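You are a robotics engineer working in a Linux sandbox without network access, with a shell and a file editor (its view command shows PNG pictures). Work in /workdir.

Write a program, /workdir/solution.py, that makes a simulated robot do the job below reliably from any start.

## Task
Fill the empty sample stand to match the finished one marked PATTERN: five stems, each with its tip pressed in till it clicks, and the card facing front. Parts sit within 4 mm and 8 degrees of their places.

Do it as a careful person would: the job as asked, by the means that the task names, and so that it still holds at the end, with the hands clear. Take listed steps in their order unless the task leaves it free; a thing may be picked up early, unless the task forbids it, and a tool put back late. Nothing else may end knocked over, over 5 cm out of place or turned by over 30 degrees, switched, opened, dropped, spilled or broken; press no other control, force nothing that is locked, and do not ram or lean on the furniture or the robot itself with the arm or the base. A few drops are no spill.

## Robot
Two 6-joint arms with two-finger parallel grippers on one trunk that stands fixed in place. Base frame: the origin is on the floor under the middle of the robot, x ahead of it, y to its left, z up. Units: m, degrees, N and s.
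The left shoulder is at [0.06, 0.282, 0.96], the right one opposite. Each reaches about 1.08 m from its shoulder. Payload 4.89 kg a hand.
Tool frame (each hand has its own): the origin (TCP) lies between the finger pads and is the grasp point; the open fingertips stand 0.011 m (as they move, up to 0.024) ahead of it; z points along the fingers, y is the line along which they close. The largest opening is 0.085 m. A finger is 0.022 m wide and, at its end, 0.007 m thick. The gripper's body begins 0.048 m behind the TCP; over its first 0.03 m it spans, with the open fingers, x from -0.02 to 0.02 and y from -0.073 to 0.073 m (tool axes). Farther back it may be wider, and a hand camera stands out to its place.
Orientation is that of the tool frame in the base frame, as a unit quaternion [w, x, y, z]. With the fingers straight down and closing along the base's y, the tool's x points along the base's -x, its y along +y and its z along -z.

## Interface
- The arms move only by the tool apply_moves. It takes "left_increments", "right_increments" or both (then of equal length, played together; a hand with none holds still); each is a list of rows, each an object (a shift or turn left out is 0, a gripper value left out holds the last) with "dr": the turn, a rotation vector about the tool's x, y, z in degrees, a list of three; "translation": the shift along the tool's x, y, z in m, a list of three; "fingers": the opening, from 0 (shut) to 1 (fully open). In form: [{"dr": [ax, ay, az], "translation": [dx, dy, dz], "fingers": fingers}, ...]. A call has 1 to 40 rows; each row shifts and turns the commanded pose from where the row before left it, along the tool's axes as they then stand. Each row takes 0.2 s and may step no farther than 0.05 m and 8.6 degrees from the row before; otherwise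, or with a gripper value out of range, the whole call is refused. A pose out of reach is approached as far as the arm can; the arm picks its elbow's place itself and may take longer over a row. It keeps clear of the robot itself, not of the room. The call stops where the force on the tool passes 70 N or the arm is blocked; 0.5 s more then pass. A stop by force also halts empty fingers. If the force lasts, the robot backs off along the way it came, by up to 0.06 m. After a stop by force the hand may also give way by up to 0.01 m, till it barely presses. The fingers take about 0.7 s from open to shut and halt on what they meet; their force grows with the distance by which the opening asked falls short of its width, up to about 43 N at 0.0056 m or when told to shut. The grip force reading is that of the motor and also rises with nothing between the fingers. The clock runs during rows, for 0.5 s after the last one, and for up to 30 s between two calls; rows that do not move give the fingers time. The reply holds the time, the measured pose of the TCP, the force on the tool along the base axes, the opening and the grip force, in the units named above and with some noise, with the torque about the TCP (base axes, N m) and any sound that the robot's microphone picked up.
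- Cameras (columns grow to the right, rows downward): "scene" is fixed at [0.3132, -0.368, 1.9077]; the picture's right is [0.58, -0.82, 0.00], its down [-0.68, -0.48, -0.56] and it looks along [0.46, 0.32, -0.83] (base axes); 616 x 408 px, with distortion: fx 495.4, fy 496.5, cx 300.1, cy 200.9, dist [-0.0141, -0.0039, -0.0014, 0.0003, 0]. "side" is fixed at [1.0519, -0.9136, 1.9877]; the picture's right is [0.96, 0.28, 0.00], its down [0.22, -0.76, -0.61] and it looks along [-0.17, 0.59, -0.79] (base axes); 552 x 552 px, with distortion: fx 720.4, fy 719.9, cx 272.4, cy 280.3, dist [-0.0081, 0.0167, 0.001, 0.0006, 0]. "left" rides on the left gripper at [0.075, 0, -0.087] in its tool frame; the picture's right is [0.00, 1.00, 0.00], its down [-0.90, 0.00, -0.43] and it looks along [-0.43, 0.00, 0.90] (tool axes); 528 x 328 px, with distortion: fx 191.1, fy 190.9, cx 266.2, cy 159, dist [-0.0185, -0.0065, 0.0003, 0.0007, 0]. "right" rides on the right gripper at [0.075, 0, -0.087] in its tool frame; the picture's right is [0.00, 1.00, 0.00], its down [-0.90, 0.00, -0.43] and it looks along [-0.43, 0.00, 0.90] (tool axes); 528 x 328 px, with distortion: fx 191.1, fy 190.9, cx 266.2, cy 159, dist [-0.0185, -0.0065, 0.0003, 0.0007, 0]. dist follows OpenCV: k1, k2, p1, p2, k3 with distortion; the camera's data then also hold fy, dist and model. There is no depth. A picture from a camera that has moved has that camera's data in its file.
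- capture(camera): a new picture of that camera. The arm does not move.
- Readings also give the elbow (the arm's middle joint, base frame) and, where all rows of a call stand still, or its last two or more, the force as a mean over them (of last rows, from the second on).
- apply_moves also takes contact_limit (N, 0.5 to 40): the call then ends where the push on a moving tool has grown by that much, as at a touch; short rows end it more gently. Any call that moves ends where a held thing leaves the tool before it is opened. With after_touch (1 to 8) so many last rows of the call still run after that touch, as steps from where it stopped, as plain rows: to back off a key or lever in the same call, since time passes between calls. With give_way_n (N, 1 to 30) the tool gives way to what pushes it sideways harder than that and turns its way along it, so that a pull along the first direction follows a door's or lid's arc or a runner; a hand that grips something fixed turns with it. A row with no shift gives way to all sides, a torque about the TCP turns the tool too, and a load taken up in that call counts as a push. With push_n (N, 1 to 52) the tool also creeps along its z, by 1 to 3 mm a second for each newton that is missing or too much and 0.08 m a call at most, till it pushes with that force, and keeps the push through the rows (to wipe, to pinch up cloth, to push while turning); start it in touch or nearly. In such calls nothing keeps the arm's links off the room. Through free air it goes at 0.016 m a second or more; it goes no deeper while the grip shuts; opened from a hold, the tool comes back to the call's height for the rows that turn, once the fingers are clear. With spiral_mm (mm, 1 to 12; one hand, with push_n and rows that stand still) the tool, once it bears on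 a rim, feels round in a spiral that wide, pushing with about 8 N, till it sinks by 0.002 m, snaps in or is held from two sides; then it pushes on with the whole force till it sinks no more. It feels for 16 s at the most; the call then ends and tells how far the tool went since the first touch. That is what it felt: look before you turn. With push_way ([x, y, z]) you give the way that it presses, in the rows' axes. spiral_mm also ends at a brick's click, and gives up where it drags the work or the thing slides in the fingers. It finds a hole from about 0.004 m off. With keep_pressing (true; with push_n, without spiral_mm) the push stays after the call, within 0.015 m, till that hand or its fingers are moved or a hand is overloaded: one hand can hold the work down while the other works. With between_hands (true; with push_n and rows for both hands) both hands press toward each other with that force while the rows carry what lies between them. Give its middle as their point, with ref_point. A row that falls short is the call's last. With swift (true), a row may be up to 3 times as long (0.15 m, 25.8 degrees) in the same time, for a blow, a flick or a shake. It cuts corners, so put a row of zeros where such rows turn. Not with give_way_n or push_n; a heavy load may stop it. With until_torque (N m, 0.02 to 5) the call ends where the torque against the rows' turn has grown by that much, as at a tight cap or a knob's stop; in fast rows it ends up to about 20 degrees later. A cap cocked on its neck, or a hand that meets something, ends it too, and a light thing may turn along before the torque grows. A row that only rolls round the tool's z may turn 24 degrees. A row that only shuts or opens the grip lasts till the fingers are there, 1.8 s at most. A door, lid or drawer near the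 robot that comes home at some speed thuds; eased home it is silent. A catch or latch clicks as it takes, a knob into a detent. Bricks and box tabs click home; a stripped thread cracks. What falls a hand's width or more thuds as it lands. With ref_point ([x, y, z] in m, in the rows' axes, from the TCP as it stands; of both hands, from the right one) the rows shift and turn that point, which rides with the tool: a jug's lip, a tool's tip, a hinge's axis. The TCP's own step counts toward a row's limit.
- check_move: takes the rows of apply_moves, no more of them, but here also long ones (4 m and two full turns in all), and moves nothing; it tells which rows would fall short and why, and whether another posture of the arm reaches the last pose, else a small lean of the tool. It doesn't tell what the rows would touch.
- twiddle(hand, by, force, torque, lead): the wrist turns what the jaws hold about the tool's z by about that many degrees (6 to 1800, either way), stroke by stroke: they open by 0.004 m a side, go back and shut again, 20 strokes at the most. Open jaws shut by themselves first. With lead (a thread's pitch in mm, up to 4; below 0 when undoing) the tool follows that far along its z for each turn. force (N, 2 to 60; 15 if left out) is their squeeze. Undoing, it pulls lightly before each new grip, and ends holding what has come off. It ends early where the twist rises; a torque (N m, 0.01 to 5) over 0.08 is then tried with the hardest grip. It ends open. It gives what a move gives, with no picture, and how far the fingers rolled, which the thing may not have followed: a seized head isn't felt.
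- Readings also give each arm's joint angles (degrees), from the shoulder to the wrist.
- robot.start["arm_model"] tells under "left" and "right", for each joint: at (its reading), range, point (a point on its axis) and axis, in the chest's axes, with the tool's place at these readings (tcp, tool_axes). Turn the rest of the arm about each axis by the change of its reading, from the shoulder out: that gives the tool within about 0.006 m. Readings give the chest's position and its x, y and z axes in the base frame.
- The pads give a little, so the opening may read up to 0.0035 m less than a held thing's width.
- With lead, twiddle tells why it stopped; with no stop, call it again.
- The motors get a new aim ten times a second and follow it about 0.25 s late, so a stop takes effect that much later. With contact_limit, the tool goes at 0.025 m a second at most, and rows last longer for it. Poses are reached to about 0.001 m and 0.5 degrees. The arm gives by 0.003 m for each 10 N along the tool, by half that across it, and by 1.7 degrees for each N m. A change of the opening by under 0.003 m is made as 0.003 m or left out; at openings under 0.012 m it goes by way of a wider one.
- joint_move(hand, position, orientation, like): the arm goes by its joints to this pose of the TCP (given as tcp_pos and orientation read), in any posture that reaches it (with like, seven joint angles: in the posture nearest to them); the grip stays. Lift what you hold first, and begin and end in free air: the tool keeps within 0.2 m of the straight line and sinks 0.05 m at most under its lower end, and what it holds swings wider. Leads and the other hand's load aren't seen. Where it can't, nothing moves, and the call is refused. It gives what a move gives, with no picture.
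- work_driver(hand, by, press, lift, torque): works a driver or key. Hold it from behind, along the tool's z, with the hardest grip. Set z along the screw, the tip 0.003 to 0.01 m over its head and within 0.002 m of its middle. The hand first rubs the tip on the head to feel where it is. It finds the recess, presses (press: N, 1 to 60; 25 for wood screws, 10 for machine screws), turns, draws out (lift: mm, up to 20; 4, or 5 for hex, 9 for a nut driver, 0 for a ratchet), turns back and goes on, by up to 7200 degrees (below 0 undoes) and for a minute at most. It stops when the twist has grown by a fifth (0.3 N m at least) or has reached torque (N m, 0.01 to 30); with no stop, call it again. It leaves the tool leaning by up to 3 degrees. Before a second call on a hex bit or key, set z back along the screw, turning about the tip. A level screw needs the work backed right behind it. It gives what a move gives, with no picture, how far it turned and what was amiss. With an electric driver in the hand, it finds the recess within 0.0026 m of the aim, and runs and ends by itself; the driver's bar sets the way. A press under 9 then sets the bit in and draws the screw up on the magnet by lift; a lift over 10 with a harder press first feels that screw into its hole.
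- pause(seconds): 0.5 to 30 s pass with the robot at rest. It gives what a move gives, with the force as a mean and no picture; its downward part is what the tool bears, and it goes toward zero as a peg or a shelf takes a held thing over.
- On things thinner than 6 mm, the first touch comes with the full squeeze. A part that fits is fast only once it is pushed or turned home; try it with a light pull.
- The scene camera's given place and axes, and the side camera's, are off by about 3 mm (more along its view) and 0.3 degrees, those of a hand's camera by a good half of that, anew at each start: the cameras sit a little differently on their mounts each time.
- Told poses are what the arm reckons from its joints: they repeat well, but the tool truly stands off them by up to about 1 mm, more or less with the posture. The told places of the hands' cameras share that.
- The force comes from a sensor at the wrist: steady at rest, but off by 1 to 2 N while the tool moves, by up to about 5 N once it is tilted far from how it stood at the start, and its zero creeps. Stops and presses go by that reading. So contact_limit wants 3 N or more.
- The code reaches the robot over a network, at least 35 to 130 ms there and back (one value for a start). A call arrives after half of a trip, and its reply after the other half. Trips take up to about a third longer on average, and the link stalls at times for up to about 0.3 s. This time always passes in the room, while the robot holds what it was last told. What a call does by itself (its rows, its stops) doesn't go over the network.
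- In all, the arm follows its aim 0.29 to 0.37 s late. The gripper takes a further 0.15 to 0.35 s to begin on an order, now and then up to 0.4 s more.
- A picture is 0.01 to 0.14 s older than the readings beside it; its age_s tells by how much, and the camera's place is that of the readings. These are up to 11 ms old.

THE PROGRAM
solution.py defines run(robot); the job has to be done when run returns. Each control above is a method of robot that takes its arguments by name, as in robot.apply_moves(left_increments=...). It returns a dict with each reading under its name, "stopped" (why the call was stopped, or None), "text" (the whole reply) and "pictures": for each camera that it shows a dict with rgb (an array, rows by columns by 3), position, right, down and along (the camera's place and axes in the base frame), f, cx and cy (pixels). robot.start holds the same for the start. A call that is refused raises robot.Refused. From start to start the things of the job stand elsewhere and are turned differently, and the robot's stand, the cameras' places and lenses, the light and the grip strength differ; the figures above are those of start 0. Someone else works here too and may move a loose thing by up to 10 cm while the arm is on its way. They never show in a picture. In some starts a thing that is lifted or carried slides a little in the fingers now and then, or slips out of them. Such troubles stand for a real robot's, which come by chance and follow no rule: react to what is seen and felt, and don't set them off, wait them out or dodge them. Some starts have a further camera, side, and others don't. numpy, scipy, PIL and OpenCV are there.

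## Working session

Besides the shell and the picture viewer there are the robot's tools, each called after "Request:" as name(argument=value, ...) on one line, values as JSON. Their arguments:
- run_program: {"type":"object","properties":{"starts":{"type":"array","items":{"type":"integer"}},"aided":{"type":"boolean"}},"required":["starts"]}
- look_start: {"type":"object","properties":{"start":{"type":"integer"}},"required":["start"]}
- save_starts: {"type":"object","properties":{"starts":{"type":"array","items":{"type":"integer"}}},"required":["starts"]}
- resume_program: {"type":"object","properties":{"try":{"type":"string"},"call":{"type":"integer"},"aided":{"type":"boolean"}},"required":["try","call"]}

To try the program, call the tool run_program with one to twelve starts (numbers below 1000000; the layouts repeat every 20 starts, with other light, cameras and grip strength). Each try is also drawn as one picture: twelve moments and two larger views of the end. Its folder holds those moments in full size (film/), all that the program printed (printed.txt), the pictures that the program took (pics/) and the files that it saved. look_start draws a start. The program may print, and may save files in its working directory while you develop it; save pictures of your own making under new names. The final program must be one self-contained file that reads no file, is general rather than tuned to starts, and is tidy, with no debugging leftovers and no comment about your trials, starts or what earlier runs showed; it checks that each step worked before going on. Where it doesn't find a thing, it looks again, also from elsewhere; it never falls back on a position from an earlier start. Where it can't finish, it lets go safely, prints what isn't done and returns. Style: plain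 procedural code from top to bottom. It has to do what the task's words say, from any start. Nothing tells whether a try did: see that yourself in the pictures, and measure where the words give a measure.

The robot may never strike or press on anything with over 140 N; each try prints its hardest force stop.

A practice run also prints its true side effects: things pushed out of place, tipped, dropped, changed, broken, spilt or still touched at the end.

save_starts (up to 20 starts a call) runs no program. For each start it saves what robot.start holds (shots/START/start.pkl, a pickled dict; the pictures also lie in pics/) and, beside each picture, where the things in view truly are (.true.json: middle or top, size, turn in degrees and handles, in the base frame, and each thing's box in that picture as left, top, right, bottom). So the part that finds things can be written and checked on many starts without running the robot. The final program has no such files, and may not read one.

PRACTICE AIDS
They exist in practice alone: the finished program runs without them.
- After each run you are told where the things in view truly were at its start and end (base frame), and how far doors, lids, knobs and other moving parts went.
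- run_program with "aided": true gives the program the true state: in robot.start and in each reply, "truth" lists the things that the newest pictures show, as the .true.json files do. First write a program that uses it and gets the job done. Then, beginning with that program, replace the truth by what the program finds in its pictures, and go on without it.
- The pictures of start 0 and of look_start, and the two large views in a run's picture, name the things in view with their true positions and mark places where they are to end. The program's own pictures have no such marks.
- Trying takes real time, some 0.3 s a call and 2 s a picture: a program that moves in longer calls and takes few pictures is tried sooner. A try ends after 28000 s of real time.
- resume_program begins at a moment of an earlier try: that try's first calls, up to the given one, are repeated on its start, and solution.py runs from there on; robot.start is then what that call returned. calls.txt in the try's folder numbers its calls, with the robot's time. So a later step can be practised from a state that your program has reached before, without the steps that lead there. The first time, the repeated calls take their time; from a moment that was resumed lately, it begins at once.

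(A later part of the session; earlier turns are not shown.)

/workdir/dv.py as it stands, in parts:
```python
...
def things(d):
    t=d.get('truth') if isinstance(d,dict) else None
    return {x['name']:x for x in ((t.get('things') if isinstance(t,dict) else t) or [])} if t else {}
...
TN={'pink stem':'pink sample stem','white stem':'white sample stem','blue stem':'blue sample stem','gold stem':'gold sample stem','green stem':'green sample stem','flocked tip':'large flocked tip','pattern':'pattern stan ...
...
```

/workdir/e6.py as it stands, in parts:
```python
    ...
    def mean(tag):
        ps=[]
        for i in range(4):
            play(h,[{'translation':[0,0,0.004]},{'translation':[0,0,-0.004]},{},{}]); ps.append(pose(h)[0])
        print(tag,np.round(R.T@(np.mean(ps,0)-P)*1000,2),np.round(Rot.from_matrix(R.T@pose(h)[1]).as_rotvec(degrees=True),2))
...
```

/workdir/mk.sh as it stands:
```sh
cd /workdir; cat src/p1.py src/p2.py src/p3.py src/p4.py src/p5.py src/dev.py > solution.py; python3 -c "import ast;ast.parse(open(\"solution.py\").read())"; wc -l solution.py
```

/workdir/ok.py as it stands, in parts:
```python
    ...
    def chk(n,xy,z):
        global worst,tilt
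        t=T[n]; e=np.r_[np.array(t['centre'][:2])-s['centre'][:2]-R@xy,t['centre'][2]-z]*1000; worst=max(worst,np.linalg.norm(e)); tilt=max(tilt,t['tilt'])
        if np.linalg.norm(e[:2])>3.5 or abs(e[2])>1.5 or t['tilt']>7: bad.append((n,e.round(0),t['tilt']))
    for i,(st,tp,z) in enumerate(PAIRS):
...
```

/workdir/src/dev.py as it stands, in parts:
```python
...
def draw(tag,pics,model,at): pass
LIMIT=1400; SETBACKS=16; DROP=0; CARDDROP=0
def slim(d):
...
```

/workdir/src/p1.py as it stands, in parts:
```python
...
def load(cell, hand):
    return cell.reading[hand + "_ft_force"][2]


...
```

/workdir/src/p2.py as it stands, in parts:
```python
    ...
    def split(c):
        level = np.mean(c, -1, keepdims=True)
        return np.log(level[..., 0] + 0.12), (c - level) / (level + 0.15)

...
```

Request:
run_program(starts=[274,275], aided=true)

```text
start 274: the program ran to its end; ended at 2510 s after 1065 calls; force stops 0; side effects: none; picture: runs/041_start274/film.png
truly, at the start (base frame, m): empty sample stand middle [0.849, 0.088, 0.765], turned -78.0 degrees; header card middle [0.854, -0.173, 0.808], turned -99.0 degrees; pink sample stem middle [0.731, 0.299, 0.784], turned -90.0 degrees; white sample stem middle [0.731, 0.437, 0.784], turned -90.0 degrees; blue sample stem middle [0.731, 0.252, 0.784], turned -90.0 degrees; gold sample stem middle [0.731, 0.391, 0.784], turned -90.0 degrees; green sample stem middle [0.731, 0.345, 0.784], turned -90.0 degrees; mascara brush middle [0.694, -0.131, 0.754], turned 120.0 degrees; silicone tip middle [0.692, -0.326, 0.756], turned -19.0 degrees; large flocked tip middle [0.773, -0.202, 0.774], turned -99.0 degrees; steel ball tip middle [0.78, -0.161, 0.771], turned -99.0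 degrees; lip brush middle [0.861, -0.343, 0.754], turned -120.0 degrees; tip board middle [0.814, -0.167, 0.765], turned -99.0 degrees; stem board middle [0.731, 0.345, 0.756], turned -90.0 degrees
truly, at the end (base frame, m): empty sample stand middle [0.851, 0.089, 0.765], turned -78.0 degrees; header card middle [0.876, 0.094, 0.813], turned -78.0 degrees; pink sample stem middle [0.821, 0.168, 0.785], turned -123.0 degrees; white sample stem middle [0.83, 0.127, 0.785], turned -94.0 degrees; blue sample stem middle [0.838, 0.086, 0.785], turned -93.0 degrees; gold sample stem middle [0.846, 0.045, 0.785], turned -94.0 degrees; green sample stem middle [0.855, 0.004, 0.785], turned -93.0 degrees; mascara brush middle [0.821, 0.168, 0.824], turned -43.0 degrees; silicone tip middle [0.83, 0.127, 0.821], turned -155.0 degrees; large flocked tip middle [0.838, 0.086, 0.822], turned 125.0 degrees; steel ball tip middle [0.846, 0.045, 0.819], turned 35.0 degrees; lip brush middle [0.855, 0.004, 0.824], turned 26.0 degrees; stem board middle [0.731, 0.346, 0.756], turned -90.0 degrees; tip tray middle [0.745, 0.719, 0.757], turned 0.0 degrees
truly, parts that move: right press trigger slides from 0 (shut) to 3 (open) mm: -0 at the start, -0 to -0 on the way, -0 at the end; staking pin slides from 0 (shut) to 6 (open) mm: -0 at the start, -0 to -0 on the way, -0 at the end
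Setback: WALL mascara brush
Setback: WALL silicone tip
Setback: WALL flocked tip
Setback: WALL steel ball tip
Setback: the fingers did not get hold of the steel ball tip
Setback: the fingers did not get hold of the steel ball tip
Setback: WALL lip brush
The stand matches the pattern.

start 275: the program ran to its end; ended at 1504 s after 693 calls; force stops 0; side effects: none; picture: runs/041_start275/film.png
truly, at the start (base frame, m): empty sample stand middle [0.683, -0.082, 0.765], turned -100.0 degrees; header card middle [0.706, -0.33, 0.808], turned -90.0 degrees; pink sample stem middle [0.581, 0.149, 0.784], turned -90.0 degrees; white sample stem middle [0.581, 0.287, 0.784], turned -90.0 degrees; blue sample stem middle [0.581, 0.102, 0.784], turned -90.0 degrees; gold sample stem middle [0.581, 0.241, 0.784], turned -90.0 degrees; green sample stem middle [0.581, 0.195, 0.784], turned -90.0 degrees; mascara brush middle [0.509, -0.166, 0.754], turned 164.0 degrees; silicone tip middle [0.584, -0.5, 0.756], turned 88.0 degrees; large flocked tip middle [0.631, -0.372, 0.774], turned -90.0 degrees; steel ball tip middle [0.631, -0.33, 0.771], turned -90.0 degrees; lip brush middle [0.569, -0.349, 0.754], turned -154.0 degrees; pattern stand middle [0.673, 0.184, 0.803], turned -90.0 degrees; stem board middle [0.581, 0.195, 0.756], turned -90.0 degrees; tip board middle [0.666, -0.33, 0.765], turned -90.0 degrees; applicator wand middle [0.809, 0.386, 0.763], turned 179.0 degrees
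truly, at the end (base frame, m): empty sample stand middle [0.689, -0.083, 0.765], turned -103.0 degrees; header card middle [0.71, -0.088, 0.813], turned -103.0 degrees; pink sample stem middle [0.694, 0.002, 0.785], turned -118.0 degrees; white sample stem middle [0.685, -0.039, 0.785], turned -118.0 degrees; blue sample stem middle [0.676, -0.08, 0.785], turned -118.0 degrees; gold sample stem middle [0.666, -0.121, 0.785], turned -119.0 degrees; green sample stem middle [0.656, -0.161, 0.785], turned -118.0 degrees; mascara brush middle [0.694, 0.002, 0.824], turned 97.0 degrees; silicone tip middle [0.685, -0.039, 0.821], turned -110.0 degrees; large flocked tip middle [0.676, -0.08, 0.822], turned -170.0 degrees; steel ball tip middle [0.666, -0.121, 0.819], turned -77.0 degrees; lip brush middle [0.656, -0.161, 0.824], turned 54.0 degrees; tip tray middle [0.595, 0.569, 0.757], turned 0.0 degrees; flocked tip middle [0.637, 0.558, 0.757], turned -75.0 degrees; mobile phone middle [0.6, 0.65, 0.754], turned -87.0 degrees; tip board middle [0.665, -0.33, 0.765], turned -90.0 degrees
truly, parts that move: right press trigger slides from 0 (shut) to 3 (open) mm: -0 at the start, -0 to -0 on the way, -0 at the end; staking pin slides from 0 (shut) to 6 (open) mm: -0 at the start, -0 to -0 on the way, -0 at the end
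Setback: WALL mascara brush
Setback: WALL silicone tip
Setback: WALL flocked tip
Setback: WALL steel ball tip
Setback: WALL lip brush
The stand matches the pattern.
```

```bash
cd /workdir; export OMP_NUM_THREADS=1 OPENBLAS_NUM_THREADS=1; cat > t98.py <<'E'
from rp import *
from scipy.spatial.transform import Rotation as R
for d in sorted(glob.glob(f'runs/{sys.argv[1]}_start*')):
    L=pickle.load(open(d+'/log.pkl','rb')); N=[l.rstrip() for l in open(d+'/notes.txt')]; T={}; TT=[]
    for n,k,r in L: T={**T,**things(r)}; TT.append(T)
    for j,l in enumerate(N):
        w=l.split()
        if w[1]=='pick' and w[2]!='card':
            i=int(w[0]); name=' '.join(w[2:-3]); h=w[-3]; t=TT[i][TN.get(name,name)]; s=TT[i]['empty sample stand']; a=np.radians(s['yaw']+90); M=np.array([[np.cos(a),np.sin(a)],[-np.sin(a),np.cos(a)]]); p=M@(np.array(t['centre'][:2])-s['centre'][:2])*1000
            if abs(p[0])<65 and abs(p[1])<135:
                r=L[i][2]; q=r[h+'_orientation']; A=R.from_quat([*q[1:],q[0]]).as_matrix()
                print(d[-3:],i,name,'at',p.round(),'yaw',(t['yaw']-s['yaw'])%180,'tilt',t['tilt'],'in hand',((np.array(t['centre'])-r[h+'_tcp_pos'])@A*1000).round(),'z',A[:,2].round(1),'open %.0f'%(r[h+'_opening']*1000),w[-2:],N[j+1].split()[1:],[x[-30:] for x in N[j+2:j+7] if 'SETB' in x])
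E
python3 t98.py 041; python3 t98.py 040; python3 ok.py 041 | cut -c1-100
```

```text
274 317 silicone tip at [-42.  37.] yaw 108.0 tilt 103 in hand [-6.  1. 17.] z [-0. -0. -1.] open 36 ['False', '-1.3'] ['width', '10.5'] []
274 414 flocked tip at [-42.  -7.] yaw 103.0 tilt 91 in hand [ 7. -0. 18.] z [-0.  0. -1.] open 39 ['True', '-1.4'] ['width', '32.0'] []
274 574 steel ball tip at [-44. -17.] yaw 76.0 tilt 79 in hand [ -3. -17.  27.] z [ 0. -0. -1.] open 33 ['True', '6.0'] ['width', '0'] ['get hold of the steel ball tip']
274 668 steel ball tip at [-44. -17.] yaw 76.0 tilt 79 in hand [ 4. 14. 26.] z [-0. -0. -1.] open 32 ['True', '5.3'] ['width', '0'] ['get hold of the steel ball tip']
274 763 steel ball tip at [-43. -18.] yaw 77.0 tilt 80 in hand [ 7. -1. 20.] z [ 0.  0. -1.] open 32 ['True', '-1.2'] ['width', '25.5'] []
274 850 lip brush at [-40.  58.] yaw 90.0 tilt 87 in hand [-7. -0. 18.] z [-0. -0. -1.] open 42 ['True', '-1.4'] ['width', '35.7'] []
274 998 mascara brush at [-43. -95.] yaw 86.0 tilt 94 in hand [-7. -0. 18.] z [-0. -0. -1.] open 44 ['True', '-1.5'] ['width', '35.7'] []
275 219 mascara brush at [-41.   1.] yaw 92.0 tilt 94 in hand [ 7. -2. 19.] z [ 0. -0. -1.] open 43 ['True', '-1.2'] ['width', '35.9'] []
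275 315 silicone tip at [-44.  42.] yaw 135.0 tilt 103 in hand [-7. -0. 17.] z [-0.  0. -1.] open 36 ['True', '-1.2'] ['width', '10.4'] []
275 430 flocked tip at [-43. -66.] yaw 92.0 tilt 91 in hand [-6.  1. 18.] z [-0.  0. -1.] open 39 ['True', '-1.4'] ['width', '31.8'] []
275 603 lip brush at [-42.  19.] yaw 83.0 tilt 87 in hand [ 6. -1. 19.] z [ 0. -0. -1.] open 42 ['True', '-1.4'] ['width', '35.9'] []
272 118 white stem at [-44.  83.] yaw 75.0 tilt 90 in hand [9. 1. 9.] z [ 0. -0. -1.] open 63 ['False', '-2.8'] ['width', '22.5'] []
272 256 green stem at [-46. 101.] yaw 86.0 tilt 90 in hand [26.  0. 16.] z [ 0.  0. -1.] open 14 ['False', '0.237'] ['width', '6.5'] []
288 191 green stem at [-46.  12.] yaw 86.0 tilt 90 in hand [-5.  0.  9.] z [-0. -0. -1.] open 64 ['False', '-2.6'] ['width', '54.3'] []
041_start274 BAD 1066 worst 3.5 tilt 5 [('header card', array([3., 0., 0.]), 5)]  ['186 SETBACK WALL
041_start275 ok  694 worst 0.8 tilt 1  ['empty sample stand 6'] ['188 SETBACK WALL mascara bru', '28
```

```bash
cd /workdir; export OMP_NUM_THREADS=1 OPENBLAS_NUM_THREADS=1; sed -i 's/^WALL=1;/WALL=0;/; s/LIMIT=1400; SETBACKS=16/LIMIT=1100; SETBACKS=12/' src/dev.py; sed -i "s/np.linalg.norm(e\[:2\])>3.5 or/np.linalg.norm(e[:2])>(4.5 if 'card' in n else 2.5) or/" ok.py; sh mk.sh; cat > t99.py <<'E'
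from rp import *
o=[]
for d in sorted(glob.glob('runs/0[2-9]*_start*')):
    if not os.path.exists(d+'/log.pkl'): continue
    try: L=pickle.load(open(d+'/log.pkl','rb'))
    except Exception: continue
    T={}
    for n,k,r in L: T.update(things(r))
    if 'header card' not in T: continue
    s,c=T['empty sample stand'],T['header card']; a=np.radians(s['yaw']+90); e=(np.array(c['centre'][:2])-s['centre'][:2])@[np.cos(a),np.sin(a)]*1000-22
    if abs(e)<8 and c['centre'][2]<0.815: o.append((c['tilt'],e))
o=np.array(o)
for t in np.unique(o[:,0]): v=o[o[:,0]==t,1]; print(t,len(v),abs(v).mean().round(2),abs(v).std().round(2),(v>0).sum())
E
python3 t99.py
```

```text
2192 solution.py
0.0 47 0.52 0.94 30
1.0 2 0.54 0.46 2
2.0 9 1.51 0.4 8
3.0 3 2.15 0.15 2
4.0 5 2.78 0.31 4
5.0 20 3.22 0.38 11
```

Request:
run_program(starts=[276,277,278,279,280,281,282,283,284,285], aided=true)

```text
start 276: the program ran to its end; ended at 719 s after 373 calls; force stops 0; side effects: none; picture: runs/042_start276/film.png
truly, at the start (base frame, m): empty sample stand middle [0.798, -0.066, 0.765], turned -72.0 degrees; header card middle [0.856, -0.33, 0.808], turned -90.0 degrees; pink sample stem middle [0.717, 0.143, 0.784], turned -74.0 degrees; white sample stem middle [0.679, 0.276, 0.784], turned -74.0 degrees; blue sample stem middle [0.73, 0.099, 0.784], turned -74.0 degrees; gold sample stem middle [0.692, 0.232, 0.784], turned -74.0 degrees; green sample stem middle [0.705, 0.187, 0.784], turned -74.0 degrees; mascara brush middle [0.667, -0.291, 0.754], turned 169.0 degrees; silicone tip middle [0.718, -0.471, 0.756], turned 75.0 degrees; large flocked tip middle [0.781, -0.372, 0.774], turned -90.0 degrees; steel ball tip middle [0.781, -0.33, 0.771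], turned -90.0 degrees; lip brush middle [0.693, -0.142, 0.754], turned 88.0 degrees; stem board middle [0.705, 0.187, 0.756], turned -74.0 degrees; tip board middle [0.816, -0.33, 0.765], turned -90.0 degrees
truly, at the end (base frame, m): empty sample stand middle [0.8, -0.065, 0.765], turned -71.0 degrees; header card middle [0.821, -0.058, 0.813], turned -71.0 degrees; pink sample stem middle [0.76, 0.01, 0.785], turned -99.0 degrees; white sample stem middle [0.774, -0.03, 0.785], turned -64.0 degrees; blue sample stem middle [0.787, -0.07, 0.785], turned -69.0 degrees; gold sample stem middle [0.8, -0.11, 0.785], turned -70.0 degrees; green sample stem middle [0.814, -0.149, 0.785], turned -69.0 degrees; mascara brush middle [0.76, 0.01, 0.824], turned -138.0 degrees; silicone tip middle [0.774, -0.03, 0.821], turned -112.0 degrees; large flocked tip middle [0.787, -0.07, 0.822], turned -26.0 degrees; steel ball tip middle [0.8, -0.11, 0.819], turned -26.0 degrees; lip brush middle [0.814, -0.15, 0.824], turned -95.0 degrees; flocked tip middle [0.737, 0.553, 0.757], turned -111.0 degrees; tip tray middle [0.745, 0.569, 0.757], turned 0.0 degrees; mobile phone middle [0.75, 0.65, 0.754], turned -87.0 degrees; flocked tip middle [0.784, 0.567, 0.757], turned -81.0 degrees
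truly, parts that move: right press trigger slides from 0 (shut) to 3 (open) mm: -0 at the start, -0 to -0 on the way, -0 at the end; staking pin slides from 0 (shut) to 6 (open) mm: -0 at the start, -0 to -0 on the way, -0 at the end
The stand matches the pattern.

start 277: the program ran to its end; ended at 782 s after 401 calls; force stops 0; side effects: none; picture: runs/042_start277/film.png
truly, at the start (base frame, m): empty sample stand middle [0.849, 0.047, 0.765], turned -77.0 degrees; header card middle [0.853, -0.234, 0.808], turned -87.0 degrees; pink sample stem middle [0.719, 0.252, 0.784], turned -88.0 degrees; white sample stem middle [0.714, 0.39, 0.784], turned -88.0 degrees; blue sample stem middle [0.721, 0.206, 0.784], turned -88.0 degrees; gold sample stem middle [0.716, 0.344, 0.784], turned -88.0 degrees; green sample stem middle [0.718, 0.298, 0.784], turned -88.0 degrees; mascara brush middle [0.724, 0.086, 0.754], turned -144.0 degrees; silicone tip middle [0.799, -0.361, 0.756], turned -86.0 degrees; large flocked tip middle [0.78, -0.28, 0.774], turned -87.0 degrees; steel ball tip middle [0.778, -0.238, 0.771], turned -87.0 degrees; lip brush middle [0.697, -0.227, 0.754], turned -151.0 degrees; stem board middle [0.718, 0.298, 0.756], turned -88.0 degrees; pattern stand middle [0.854, 0.334, 0.803], turned -87.0 degrees; applicator wand middle [0.959, 0.486, 0.763], turned 179.0 degrees; tip tray middle [0.745, 0.669, 0.757], turned 0.0 degrees
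truly, at the end (base frame, m): empty sample stand middle [0.849, 0.048, 0.765], turned -78.0 degrees; header card middle [0.87, 0.052, 0.813], turned -78.0 degrees; pink sample stem middle [0.817, 0.127, 0.785], turned -120.0 degrees; white sample stem middle [0.826, 0.086, 0.785], turned -93.0 degrees; blue sample stem middle [0.835, 0.045, 0.785], turned -91.0 degrees; gold sample stem middle [0.844, 0.004, 0.785], turned -90.0 degrees; green sample stem middle [0.853, -0.037, 0.785], turned -91.0 degrees; mascara brush middle [0.817, 0.127, 0.824], turned 129.0 degrees; silicone tip middle [0.826, 0.086, 0.821], turned -10.0 degrees; large flocked tip middle [0.835, 0.045, 0.822], turned -28.0 degrees; steel ball tip middle [0.844, 0.004, 0.819], turned -29.0 degrees; lip brush middle [0.853, -0.037, 0.824], turned -101.0 degrees; stem board middle [0.718, 0.298, 0.756], turned -88.0 degrees; tip tray middle [0.745, 0.669, 0.757], turned 0.0 degrees
truly, parts that move: right press trigger slides from 0 (shut) to 3 (open) mm: -0 at the start, -0 to -0 on the way, -0 at the end; staking pin slides from 0 (shut) to 6 (open) mm: -0 at the start, -0 to -0 on the way, -0 at the end
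The stand matches the pattern.

start 278: the program ran to its end; ended at 985 s after 467 calls; force stops 0; side effects: none; picture: runs/042_start278/film.png
truly, at the start (base frame, m): empty sample stand middle [0.853, -0.114, 0.765], turned -103.0 degrees; header card middle [0.902, -0.37, 0.808], turned -90.0 degrees; pink sample stem middle [0.763, 0.098, 0.784], turned -92.0 degrees; white sample stem middle [0.768, 0.236, 0.784], turned -92.0 degrees; blue sample stem middle [0.761, 0.052, 0.784], turned -92.0 degrees; gold sample stem middle [0.766, 0.19, 0.784], turned -92.0 degrees; green sample stem middle [0.764, 0.144, 0.784], turned -92.0 degrees; mascara brush middle [0.948, -0.347, 0.754], turned 167.0 degrees; silicone tip middle [0.778, -0.442, 0.756], turned -90.0 degrees; large flocked tip middle [0.827, -0.413, 0.774], turned -90.0 degrees; steel ball tip middle [0.827, -0.371, 0.771], turned -90.0 degrees; lip brush middle [0.765, -0.086, 0.754], turned -28.0 degrees; stem board middle [0.764, 0.144, 0.756], turned -92.0 degrees; tip board middle [0.862, -0.37, 0.765], turned -90.0 degrees
truly, at the end (base frame, m): empty sample stand middle [0.851, -0.113, 0.765], turned -104.0 degrees; header card middle [0.87, -0.117, 0.813], turned -104.0 degrees; pink sample stem middle [0.859, -0.028, 0.785], turned -150.0 degrees; white sample stem middle [0.848, -0.069, 0.785], turned -119.0 degrees; blue sample stem middle [0.838, -0.109, 0.785], turned -121.0 degrees; gold sample stem middle [0.828, -0.15, 0.785], turned -121.0 degrees; green sample stem middle [0.817, -0.191, 0.785], turned -121.0 degrees; mascara brush middle [0.859, -0.028, 0.824], turned -170.0 degrees; silicone tip middle [0.848, -0.069, 0.821], turned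 -171.0 degrees; large flocked tip middle [0.838, -0.109, 0.822], turned -59.0 degrees; steel ball tip middle [0.828, -0.15, 0.819], turned -59.0 degrees; lip brush middle [0.817, -0.191, 0.824], turned 172.0 degrees; tip tray middle [0.795, 0.519, 0.757], turned 0.0 degrees; mobile phone middle [0.8, 0.6, 0.754], turned -87.0 degrees
truly, parts that move: staking pin slides from 0 (shut) to 6 (open) mm: -0 at the start, -0 to -0 on the way, -0 at the end; right press trigger slides from 0 (shut) to 3 (open) mm: -0 at the start, -0 to -0 on the way, -0 at the end
The stand matches the pattern.

start 279: the program ran to its end; ended at 856 s after 421 calls; force stops 0; side effects: none; picture: runs/042_start279/film.png
truly, at the start (base frame, m): empty sample stand middle [0.791, -0.074, 0.765], turned -96.0 degrees; header card middle [0.798, -0.325, 0.808], turned -92.0 degrees; pink sample stem middle [0.666, 0.129, 0.784], turned -79.0 degrees; white sample stem middle [0.64, 0.265, 0.784], turned -79.0 degrees; blue sample stem middle [0.674, 0.084, 0.784], turned -79.0 degrees; gold sample stem middle [0.649, 0.22, 0.784], turned -79.0 degrees; green sample stem middle [0.657, 0.175, 0.784], turned -79.0 degrees; mascara brush middle [0.662, -0.251, 0.754], turned -143.0 degrees; silicone tip middle [0.72, -0.407, 0.773], turned -92.0 degrees; large flocked tip middle [0.722, -0.365, 0.774], turned -92.0 degrees; steel ball tip middle [0.723, -0.323, 0.771], turned -92.0 degrees; lip brush middle [0.844, -0.238, 0.754], turned -6.0 degrees; stem board middle [0.657, 0.175, 0.756], turned -79.0 degrees; pattern stand middle [0.803, 0.216, 0.803], turned -84.0 degrees; tip board middle [0.758, -0.324, 0.765], turned -92.0 degrees; staking pin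 middle [0.935, 0.089, 0.796], slid to -0.0 (shut 0.0, open 0.006)
truly, at the end (base frame, m): empty sample stand middle [0.791, -0.073, 0.765], turned -95.0 degrees; header card middle [0.816, -0.076, 0.813], turned -95.0 degrees; pink sample stem middle [0.785, 0.012, 0.785], turned -126.0 degrees; white sample stem middle [0.781, -0.03, 0.785], turned -93.0 degrees; blue sample stem middle [0.777, -0.072, 0.785], turned -104.0 degrees; gold sample stem middle [0.773, -0.114, 0.785], turned -99.0 degrees; green sample stem middle [0.769, -0.155, 0.785], turned -98.0 degrees; mascara brush middle [0.785, 0.012, 0.824], turned -113.0 degrees; silicone tip middle [0.781, -0.03, 0.821], turned 59.0 degrees; large flocked tip middle [0.777, -0.072, 0.822], turned -53.0 degrees; steel ball tip middle [0.773, -0.114, 0.819], turned -52.0 degrees; lip brush middle [0.769, -0.155, 0.824], turned -163.0 degrees; flocked tip middle [0.654, 0.557, 0.757], turned -71.0 degrees; tip tray middle [0.695, 0.569, 0.757], turned 0.0 degrees; flocked tip middle [0.696, 0.588, 0.757], turned 109.0 degrees; flocked tip middle [0.719, 0.58, 0.757], turned 152.0 degrees
truly, parts that move: staking pin slides from 0 (shut) to 6 (open) mm: -0 at the start, -0 to -0 on the way, -0 at the end; right press trigger slides from 0 (shut) to 3 (open) mm: -0 at the start, -0 to -0 on the way, -0 at the end
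Setback: the silicone tip slipped out of the fingers
The stand matches the pattern.

start 280: the program ran to its end; ended at 832 s after 423 calls; force stops 0; side effects: none; picture: runs/042_start280/film.png
truly, at the start (base frame, m): empty sample stand middle [0.857, -0.108, 0.765], turned -82.0 degrees; header card middle [0.906, -0.38, 0.808], turned -90.0 degrees; pink sample stem middle [0.748, 0.11, 0.784], turned -94.0 degrees; white sample stem middle [0.758, 0.249, 0.784], turned -94.0 degrees; blue sample stem middle [0.744, 0.064, 0.784], turned -94.0 degrees; gold sample stem middle [0.755, 0.202, 0.784], turned -94.0 degrees; green sample stem middle [0.751, 0.156, 0.784], turned -94.0 degrees; mascara brush middle [0.938, -0.151, 0.754], turned 152.0 degrees; silicone tip middle [0.76, -0.402, 0.756], turned -20.0 degrees; large flocked tip middle [0.828, -0.464, 0.775], turned 117.0 degrees; steel ball tip middle [0.831, -0.38, 0.771], turned -90.0 degrees; lip brush middle [0.769, -0.099, 0.754], turned -172.0 degrees; tip board middle [0.866, -0.38, 0.765], turned -90.0 degrees; stem board middle [0.751, 0.156, 0.756], turned -94.0 degrees
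truly, at the end (base frame, m): empty sample stand middle [0.857, -0.108, 0.765], turned -81.0 degrees; header card middle [0.879, -0.105, 0.813], turned -81.0 degrees; pink sample stem middle [0.831, -0.026, 0.785], turned -128.0 degrees; white sample stem middle [0.837, -0.068, 0.785], turned -101.0 degrees; blue sample stem middle [0.843, -0.11, 0.785], turned -100.0 degrees; gold sample stem middle [0.85, -0.151, 0.785], turned -101.0 degrees; green sample stem middle [0.856, -0.193, 0.785], turned -101.0 degrees; mascara brush middle [0.831, -0.026, 0.824], turned -152.0 degrees; silicone tip middle [0.837, -0.068, 0.821], turned -105.0 degrees; large flocked tip middle [0.843, -0.11, 0.822], turned 146.0 degrees; steel ball tip middle [0.85, -0.151, 0.819], turned -36.0 degrees; lip brush middle [0.856, -0.193, 0.824], turned 168.0 degrees; tip tray middle [0.795, 0.519, 0.757], turned 0.0 degrees; mobile phone middle [0.8, 0.6, 0.754], turned -87.0 degrees
truly, parts that move: right press trigger slides from 0 (shut) to 3 (open) mm: -0 at the start, -0 to -0 on the way, -0 at the end; staking pin slides from 0 (shut) to 6 (open) mm: -0 at the start, -0 to -0 on the way, -0 at the end
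The stand matches the pattern.

start 281: the program ran to its end; ended at 916 s after 449 calls; force stops 0; side effects: none; picture: runs/042_start281/film.png
truly, at the start (base frame, m): empty sample stand middle [0.9, -0.026, 0.765], turned -91.0 degrees; header card middle [0.907, -0.28, 0.808], turned -91.0 degrees; pink sample stem middle [0.76, 0.177, 0.784], turned -83.0 degrees; white sample stem middle [0.742, 0.315, 0.784], turned -83.0 degrees; blue sample stem middle [0.765, 0.131, 0.784], turned -83.0 degrees; gold sample stem middle [0.748, 0.269, 0.784], turned -83.0 degrees; green sample stem middle [0.754, 0.223, 0.784], turned -83.0 degrees; mascara brush middle [0.945, -0.347, 0.754], turned -42.0 degrees; silicone tip middle [0.835, -0.456, 0.756], turned -117.0 degrees; large flocked tip middle [0.832, -0.321, 0.774], turned -91.0 degrees; steel ball tip middle [0.832, -0.279, 0.771], turned -91.0 degrees; lip brush middle [0.813, -0.127, 0.754], turned -156.0 degrees; stem board middle [0.754, 0.223, 0.756], turned -83.0 degrees
truly, at the end (base frame, m): empty sample stand middle [0.901, -0.028, 0.765], turned -93.0 degrees; header card middle [0.92, -0.03, 0.813], turned -93.0 degrees; pink sample stem middle [0.892, 0.057, 0.785], turned -138.0 degrees; white sample stem middle [0.89, 0.015, 0.785], turned -102.0 degrees; blue sample stem middle [0.887, -0.027, 0.785], turned -79.0 degrees; gold sample stem middle [0.885, -0.069, 0.785], turned -85.0 degrees; green sample stem middle [0.883, -0.111, 0.785], turned -107.0 degrees; mascara brush middle [0.892, 0.057, 0.824], turned 152.0 degrees; silicone tip middle [0.89, 0.015, 0.821], turned -119.0 degrees; large flocked tip middle [0.887, -0.027, 0.822], turned -48.0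 degrees; steel ball tip middle [0.885, -0.069, 0.819], turned -49.0 degrees; lip brush middle [0.882, -0.111, 0.824], turned -116.0 degrees; tip tray middle [0.795, 0.619, 0.757], turned 0.0 degrees
truly, parts that move: staking pin slides from 0 (shut) to 6 (open) mm: -0 at the start, -0 to -0 on the way, -0 at the end; right press trigger slides from 0 (shut) to 3 (open) mm: -0 at the start, -0 to -0 on the way, -0 at the end
The stand matches the pattern.

start 282: the program ran to its end; ended at 776 s after 406 calls; force stops 0; side effects: none; picture: runs/042_start282/film.png
truly, at the start (base frame, m): empty sample stand middle [0.699, -0.033, 0.765], turned -85.0 degrees; header card middle [0.706, -0.28, 0.808], turned -90.0 degrees; pink sample stem middle [0.553, 0.172, 0.784], turned -88.0 degrees; white sample stem middle [0.548, 0.311, 0.784], turned -88.0 degrees; blue sample stem middle [0.554, 0.126, 0.784], turned -88.0 degrees; gold sample stem middle [0.549, 0.264, 0.784], turned -88.0 degrees; green sample stem middle [0.551, 0.218, 0.784], turned -88.0 degrees; mascara brush middle [0.517, -0.076, 0.754], turned -149.0 degrees; silicone tip middle [0.631, -0.364, 0.773], turned -90.0 degrees; large flocked tip middle [0.631, -0.322, 0.774], turned -90.0 degrees; steel ball tip middle [0.631, -0.28, 0.771], turned -90.0 degrees; lip brush middle [0.686, -0.463, 0.754], turned -78.0 degrees; tip board middle [0.666, -0.28, 0.765], turned -90.0 degrees; pattern stand middle [0.69, 0.247, 0.803], turned -90.0 degrees; stem board middle [0.551, 0.218, 0.756], turned -88.0 degrees; staking pin middle [0.835, 0.139, 0.796], slid to -0.0 (shut 0.0, open 0.006)
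truly, at the end (base frame, m): empty sample stand middle [0.7, -0.032, 0.765], turned -85.0 degrees; header card middle [0.723, -0.03, 0.813], turned -85.0 degrees; pink sample stem middle [0.68, 0.051, 0.785], turned -137.0 degrees; white sample stem middle [0.683, 0.009, 0.785], turned -98.0 degrees; blue sample stem middle [0.686, -0.033, 0.785], turned -99.0 degrees; gold sample stem middle [0.69, -0.075, 0.785], turned -99.0 degrees; green sample stem middle [0.693, -0.117, 0.785], turned -98.0 degrees; mascara brush middle [0.68, 0.051, 0.824], turned -116.0 degrees; silicone tip middle [0.683, 0.009, 0.821], turned -41.0 degrees; large flocked tip middle [0.686, -0.033, 0.822], turned -40.0 degrees; steel ball tip middle [0.69, -0.075, 0.819], turned -41.0 degrees; lip brush middle [0.693, -0.117, 0.824], turned -109.0 degrees; flocked tip middle [0.564, 0.629, 0.757], turned -67.0 degrees; tip tray middle [0.595, 0.619, 0.757], turned 0.0 degrees; flocked tip middle [0.596, 0.638, 0.757], turned 109.0 degrees; flocked tip middle [0.619, 0.63, 0.757], turned 152.0 degrees
truly, parts that move: staking pin slides from 0 (shut) to 6 (open) mm: -0 at the start, -0 to -0 on the way, -0 at the end; right press trigger slides from 0 (shut) to 3 (open) mm: -0 at the start, -0 to -0 on the way, -0 at the end
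The stand matches the pattern.

start 283: the program ran to its end; ended at 784 s after 399 calls; force stops 0; side effects: none; picture: runs/042_start283/film.png
truly, at the start (base frame, m): empty sample stand middle [0.78, 0.044, 0.765], turned -89.0 degrees; header card middle [0.803, -0.208, 0.808], turned -86.0 degrees; pink sample stem middle [0.675, 0.247, 0.784], turned -93.0 degrees; white sample stem middle [0.682, 0.385, 0.784], turned -93.0 degrees; blue sample stem middle [0.672, 0.201, 0.784], turned -93.0 degrees; gold sample stem middle [0.679, 0.339, 0.784], turned -93.0 degrees; green sample stem middle [0.677, 0.293, 0.784], turned -93.0 degrees; mascara brush middle [0.673, -0.395, 0.754], turned -170.0 degrees; silicone tip middle [0.598, -0.371, 0.756], turned -123.0 degrees; large flocked tip middle [0.732, -0.255, 0.774], turned -86.0 degrees; steel ball tip middle [0.729, -0.213, 0.771], turned -86.0 degrees; lip brush middle [0.688, 0.146, 0.754], turned -85.0 degrees; stem board middle [0.677, 0.293, 0.756], turned -93.0 degrees; pattern stand middle [0.795, 0.33, 0.803], turned -98.0 degrees; tip board middle [0.764, -0.211, 0.765], turned -86.0 degrees; flocked tip middle [0.687, 0.653, 0.757], turned -111.0 degrees
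truly, at the end (base frame, m): empty sample stand middle [0.78, 0.044, 0.765], turned -89.0 degrees; header card middle [0.805, 0.044, 0.813], turned -89.0 degrees; pink sample stem middle [0.765, 0.127, 0.785], turned -139.0 degrees; white sample stem middle [0.765, 0.086, 0.785], turned -106.0 degrees; blue sample stem middle [0.766, 0.044, 0.785], turned -107.0 degrees; gold sample stem middle [0.766, 0.002, 0.785], turned -106.0 degrees; green sample stem middle [0.766, -0.04, 0.785], turned -107.0 degrees; mascara brush middle [0.765, 0.128, 0.824], turned -163.0 degrees; silicone tip middle [0.765, 0.086, 0.821], turned -111.0 degrees; large flocked tip middle [0.766, 0.044, 0.822], turned -40.0 degrees; steel ball tip middle [0.766, 0.002, 0.819], turned -40.0 degrees; lip brush middle [0.766, -0.04, 0.824], turned -115.0 degrees; flocked tip middle [0.687, 0.653, 0.757], turned -111.0 degrees; tip tray middle [0.695, 0.669, 0.757], turned 0.0 degrees; stem board middle [0.677, 0.293, 0.756], turned -93.0 degrees; flocked tip middle [0.738, 0.658, 0.757], turned -75.0 degrees
truly, parts that move: right press trigger slides from 0 (shut) to 3 (open) mm: -0 at the start, -0 to -0 on the way, -0 at the end; staking pin slides from 0 (shut) to 6 (open) mm: -0 at the start, -0 to -0 on the way, -0 at the end
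The stand matches the pattern.

start 284: the program ran to its end; ended at 910 s after 445 calls; force stops 0; side effects: none; picture: runs/042_start284/film.png
truly, at the start (base frame, m): empty sample stand middle [0.876, 0.028, 0.765], turned -93.0 degrees; header card middle [0.906, -0.23, 0.808], turned -90.0 degrees; pink sample stem middle [0.771, 0.25, 0.784], turned -91.0 degrees; white sample stem middle [0.774, 0.389, 0.784], turned -91.0 degrees; blue sample stem middle [0.77, 0.204, 0.784], turned -91.0 degrees; gold sample stem middle [0.773, 0.343, 0.784], turned -91.0 degrees; green sample stem middle [0.772, 0.297, 0.784], turned -91.0 degrees; silicone tip middle [0.836, -0.441, 0.756], turned -50.0 degrees; steel ball tip middle [0.831, -0.23, 0.771], turned -90.0 degrees; lip brush middle [0.723, -0.122, 0.754], turned -159.0 degrees; stem board middle [0.772, 0.297, 0.756], turned -91.0 degrees
truly, at the end (base frame, m): empty sample stand middle [0.875, 0.028, 0.765], turned -93.0 degrees; header card middle [0.901, 0.027, 0.813], turned -93.0 degrees; pink sample stem middle [0.867, 0.114, 0.785], turned -141.0 degrees; white sample stem middle [0.864, 0.071, 0.785], turned -110.0 degrees; blue sample stem middle [0.861, 0.029, 0.785], turned -109.0 degrees; gold sample stem middle [0.858, -0.013, 0.785], turned -109.0 degrees; green sample stem middle [0.856, -0.054, 0.785], turned -109.0 degrees; mascara brush middle [0.867, 0.114, 0.824], turned -156.0 degrees; silicone tip middle [0.864, 0.071, 0.821], turned 108.0 degrees; large flocked tip middle [0.861, 0.029, 0.822], turned -48.0 degrees; steel ball tip middle [0.858, -0.013, 0.819], turned -48.0 degrees; lip brush middle [0.856, -0.054, 0.824], turned -164.0 degrees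; flocked tip middle [0.787, 0.653, 0.757], turned -111.0 degrees
truly, parts that move: staking pin slides from 0 (shut) to 6 (open) mm: -0 at the start, -0 to -0 on the way, -0 at the end; right press trigger slides from 0 (shut) to 3 (open) mm: -0 at the start, -0 to -0 on the way, -0 at the end
The stand matches the pattern.

start 285: the program ran to its end; ended at 996 s after 481 calls; force stops 0; side effects: none; picture: runs/042_start285/film.png
truly, at the start (base frame, m): empty sample stand middle [0.866, -0.124, 0.765], turned -86.0 degrees; header card middle [0.906, -0.38, 0.808], turned -90.0 degrees; pink sample stem middle [0.764, 0.067, 0.784], turned -76.0 degrees; white sample stem middle [0.73, 0.201, 0.784], turned -76.0 degrees; blue sample stem middle [0.775, 0.022, 0.784], turned -76.0 degrees; gold sample stem middle [0.741, 0.157, 0.784], turned -76.0 degrees; green sample stem middle [0.752, 0.112, 0.784], turned -76.0 degrees; mascara brush middle [0.922, -0.56, 0.754], turned -98.0 degrees; silicone tip middle [0.714, -0.433, 0.756], turned 129.0 degrees; lip brush middle [0.722, -0.32, 0.754], turned 119.0 degrees; tip board middle [0.866, -0.38, 0.765], turned -90.0 degrees; stem board middle [0.752, 0.112, 0.756], turned -76.0 degrees
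truly, at the end (base frame, m): empty sample stand middle [0.867, -0.125, 0.765], turned -86.0 degrees; header card middle [0.885, -0.124, 0.813], turned -86.0 degrees; pink sample stem middle [0.847, -0.042, 0.785], turned -115.0 degrees; white sample stem middle [0.85, -0.084, 0.785], turned -81.0 degrees; blue sample stem middle [0.853, -0.126, 0.785], turned -22.0 degrees; gold sample stem middle [0.855, -0.167, 0.785], turned -85.0 degrees; green sample stem middle [0.858, -0.209, 0.785], turned -86.0 degrees; mascara brush middle [0.847, -0.042, 0.824], turned -156.0 degrees; silicone tip middle [0.85, -0.084, 0.821], turned -112.0 degrees; large flocked tip middle [0.853, -0.126, 0.822], turned -42.0 degrees; steel ball tip middle [0.856, -0.168, 0.819], turned 162.0 degrees; lip brush middle [0.858, -0.209, 0.824], turned -110.0 degrees; tip tray middle [0.795, 0.519, 0.757], turned 0.0 degrees; mobile phone middle [0.8, 0.6, 0.754], turned -87.0 degrees
truly, parts that move: right press trigger slides from 0 (shut) to 3 (open) mm: -0 at the start, -0 to -0 on the way, -0 at the end; staking pin slides from 0 (shut) to 6 (open) mm: -0 at the start, -0 to -0 on the way, -0 at the end
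Setback: the steel ball tip slipped out of the fingers
Setback: the steel ball tip slipped out of the fingers
The stand matches the pattern.
```

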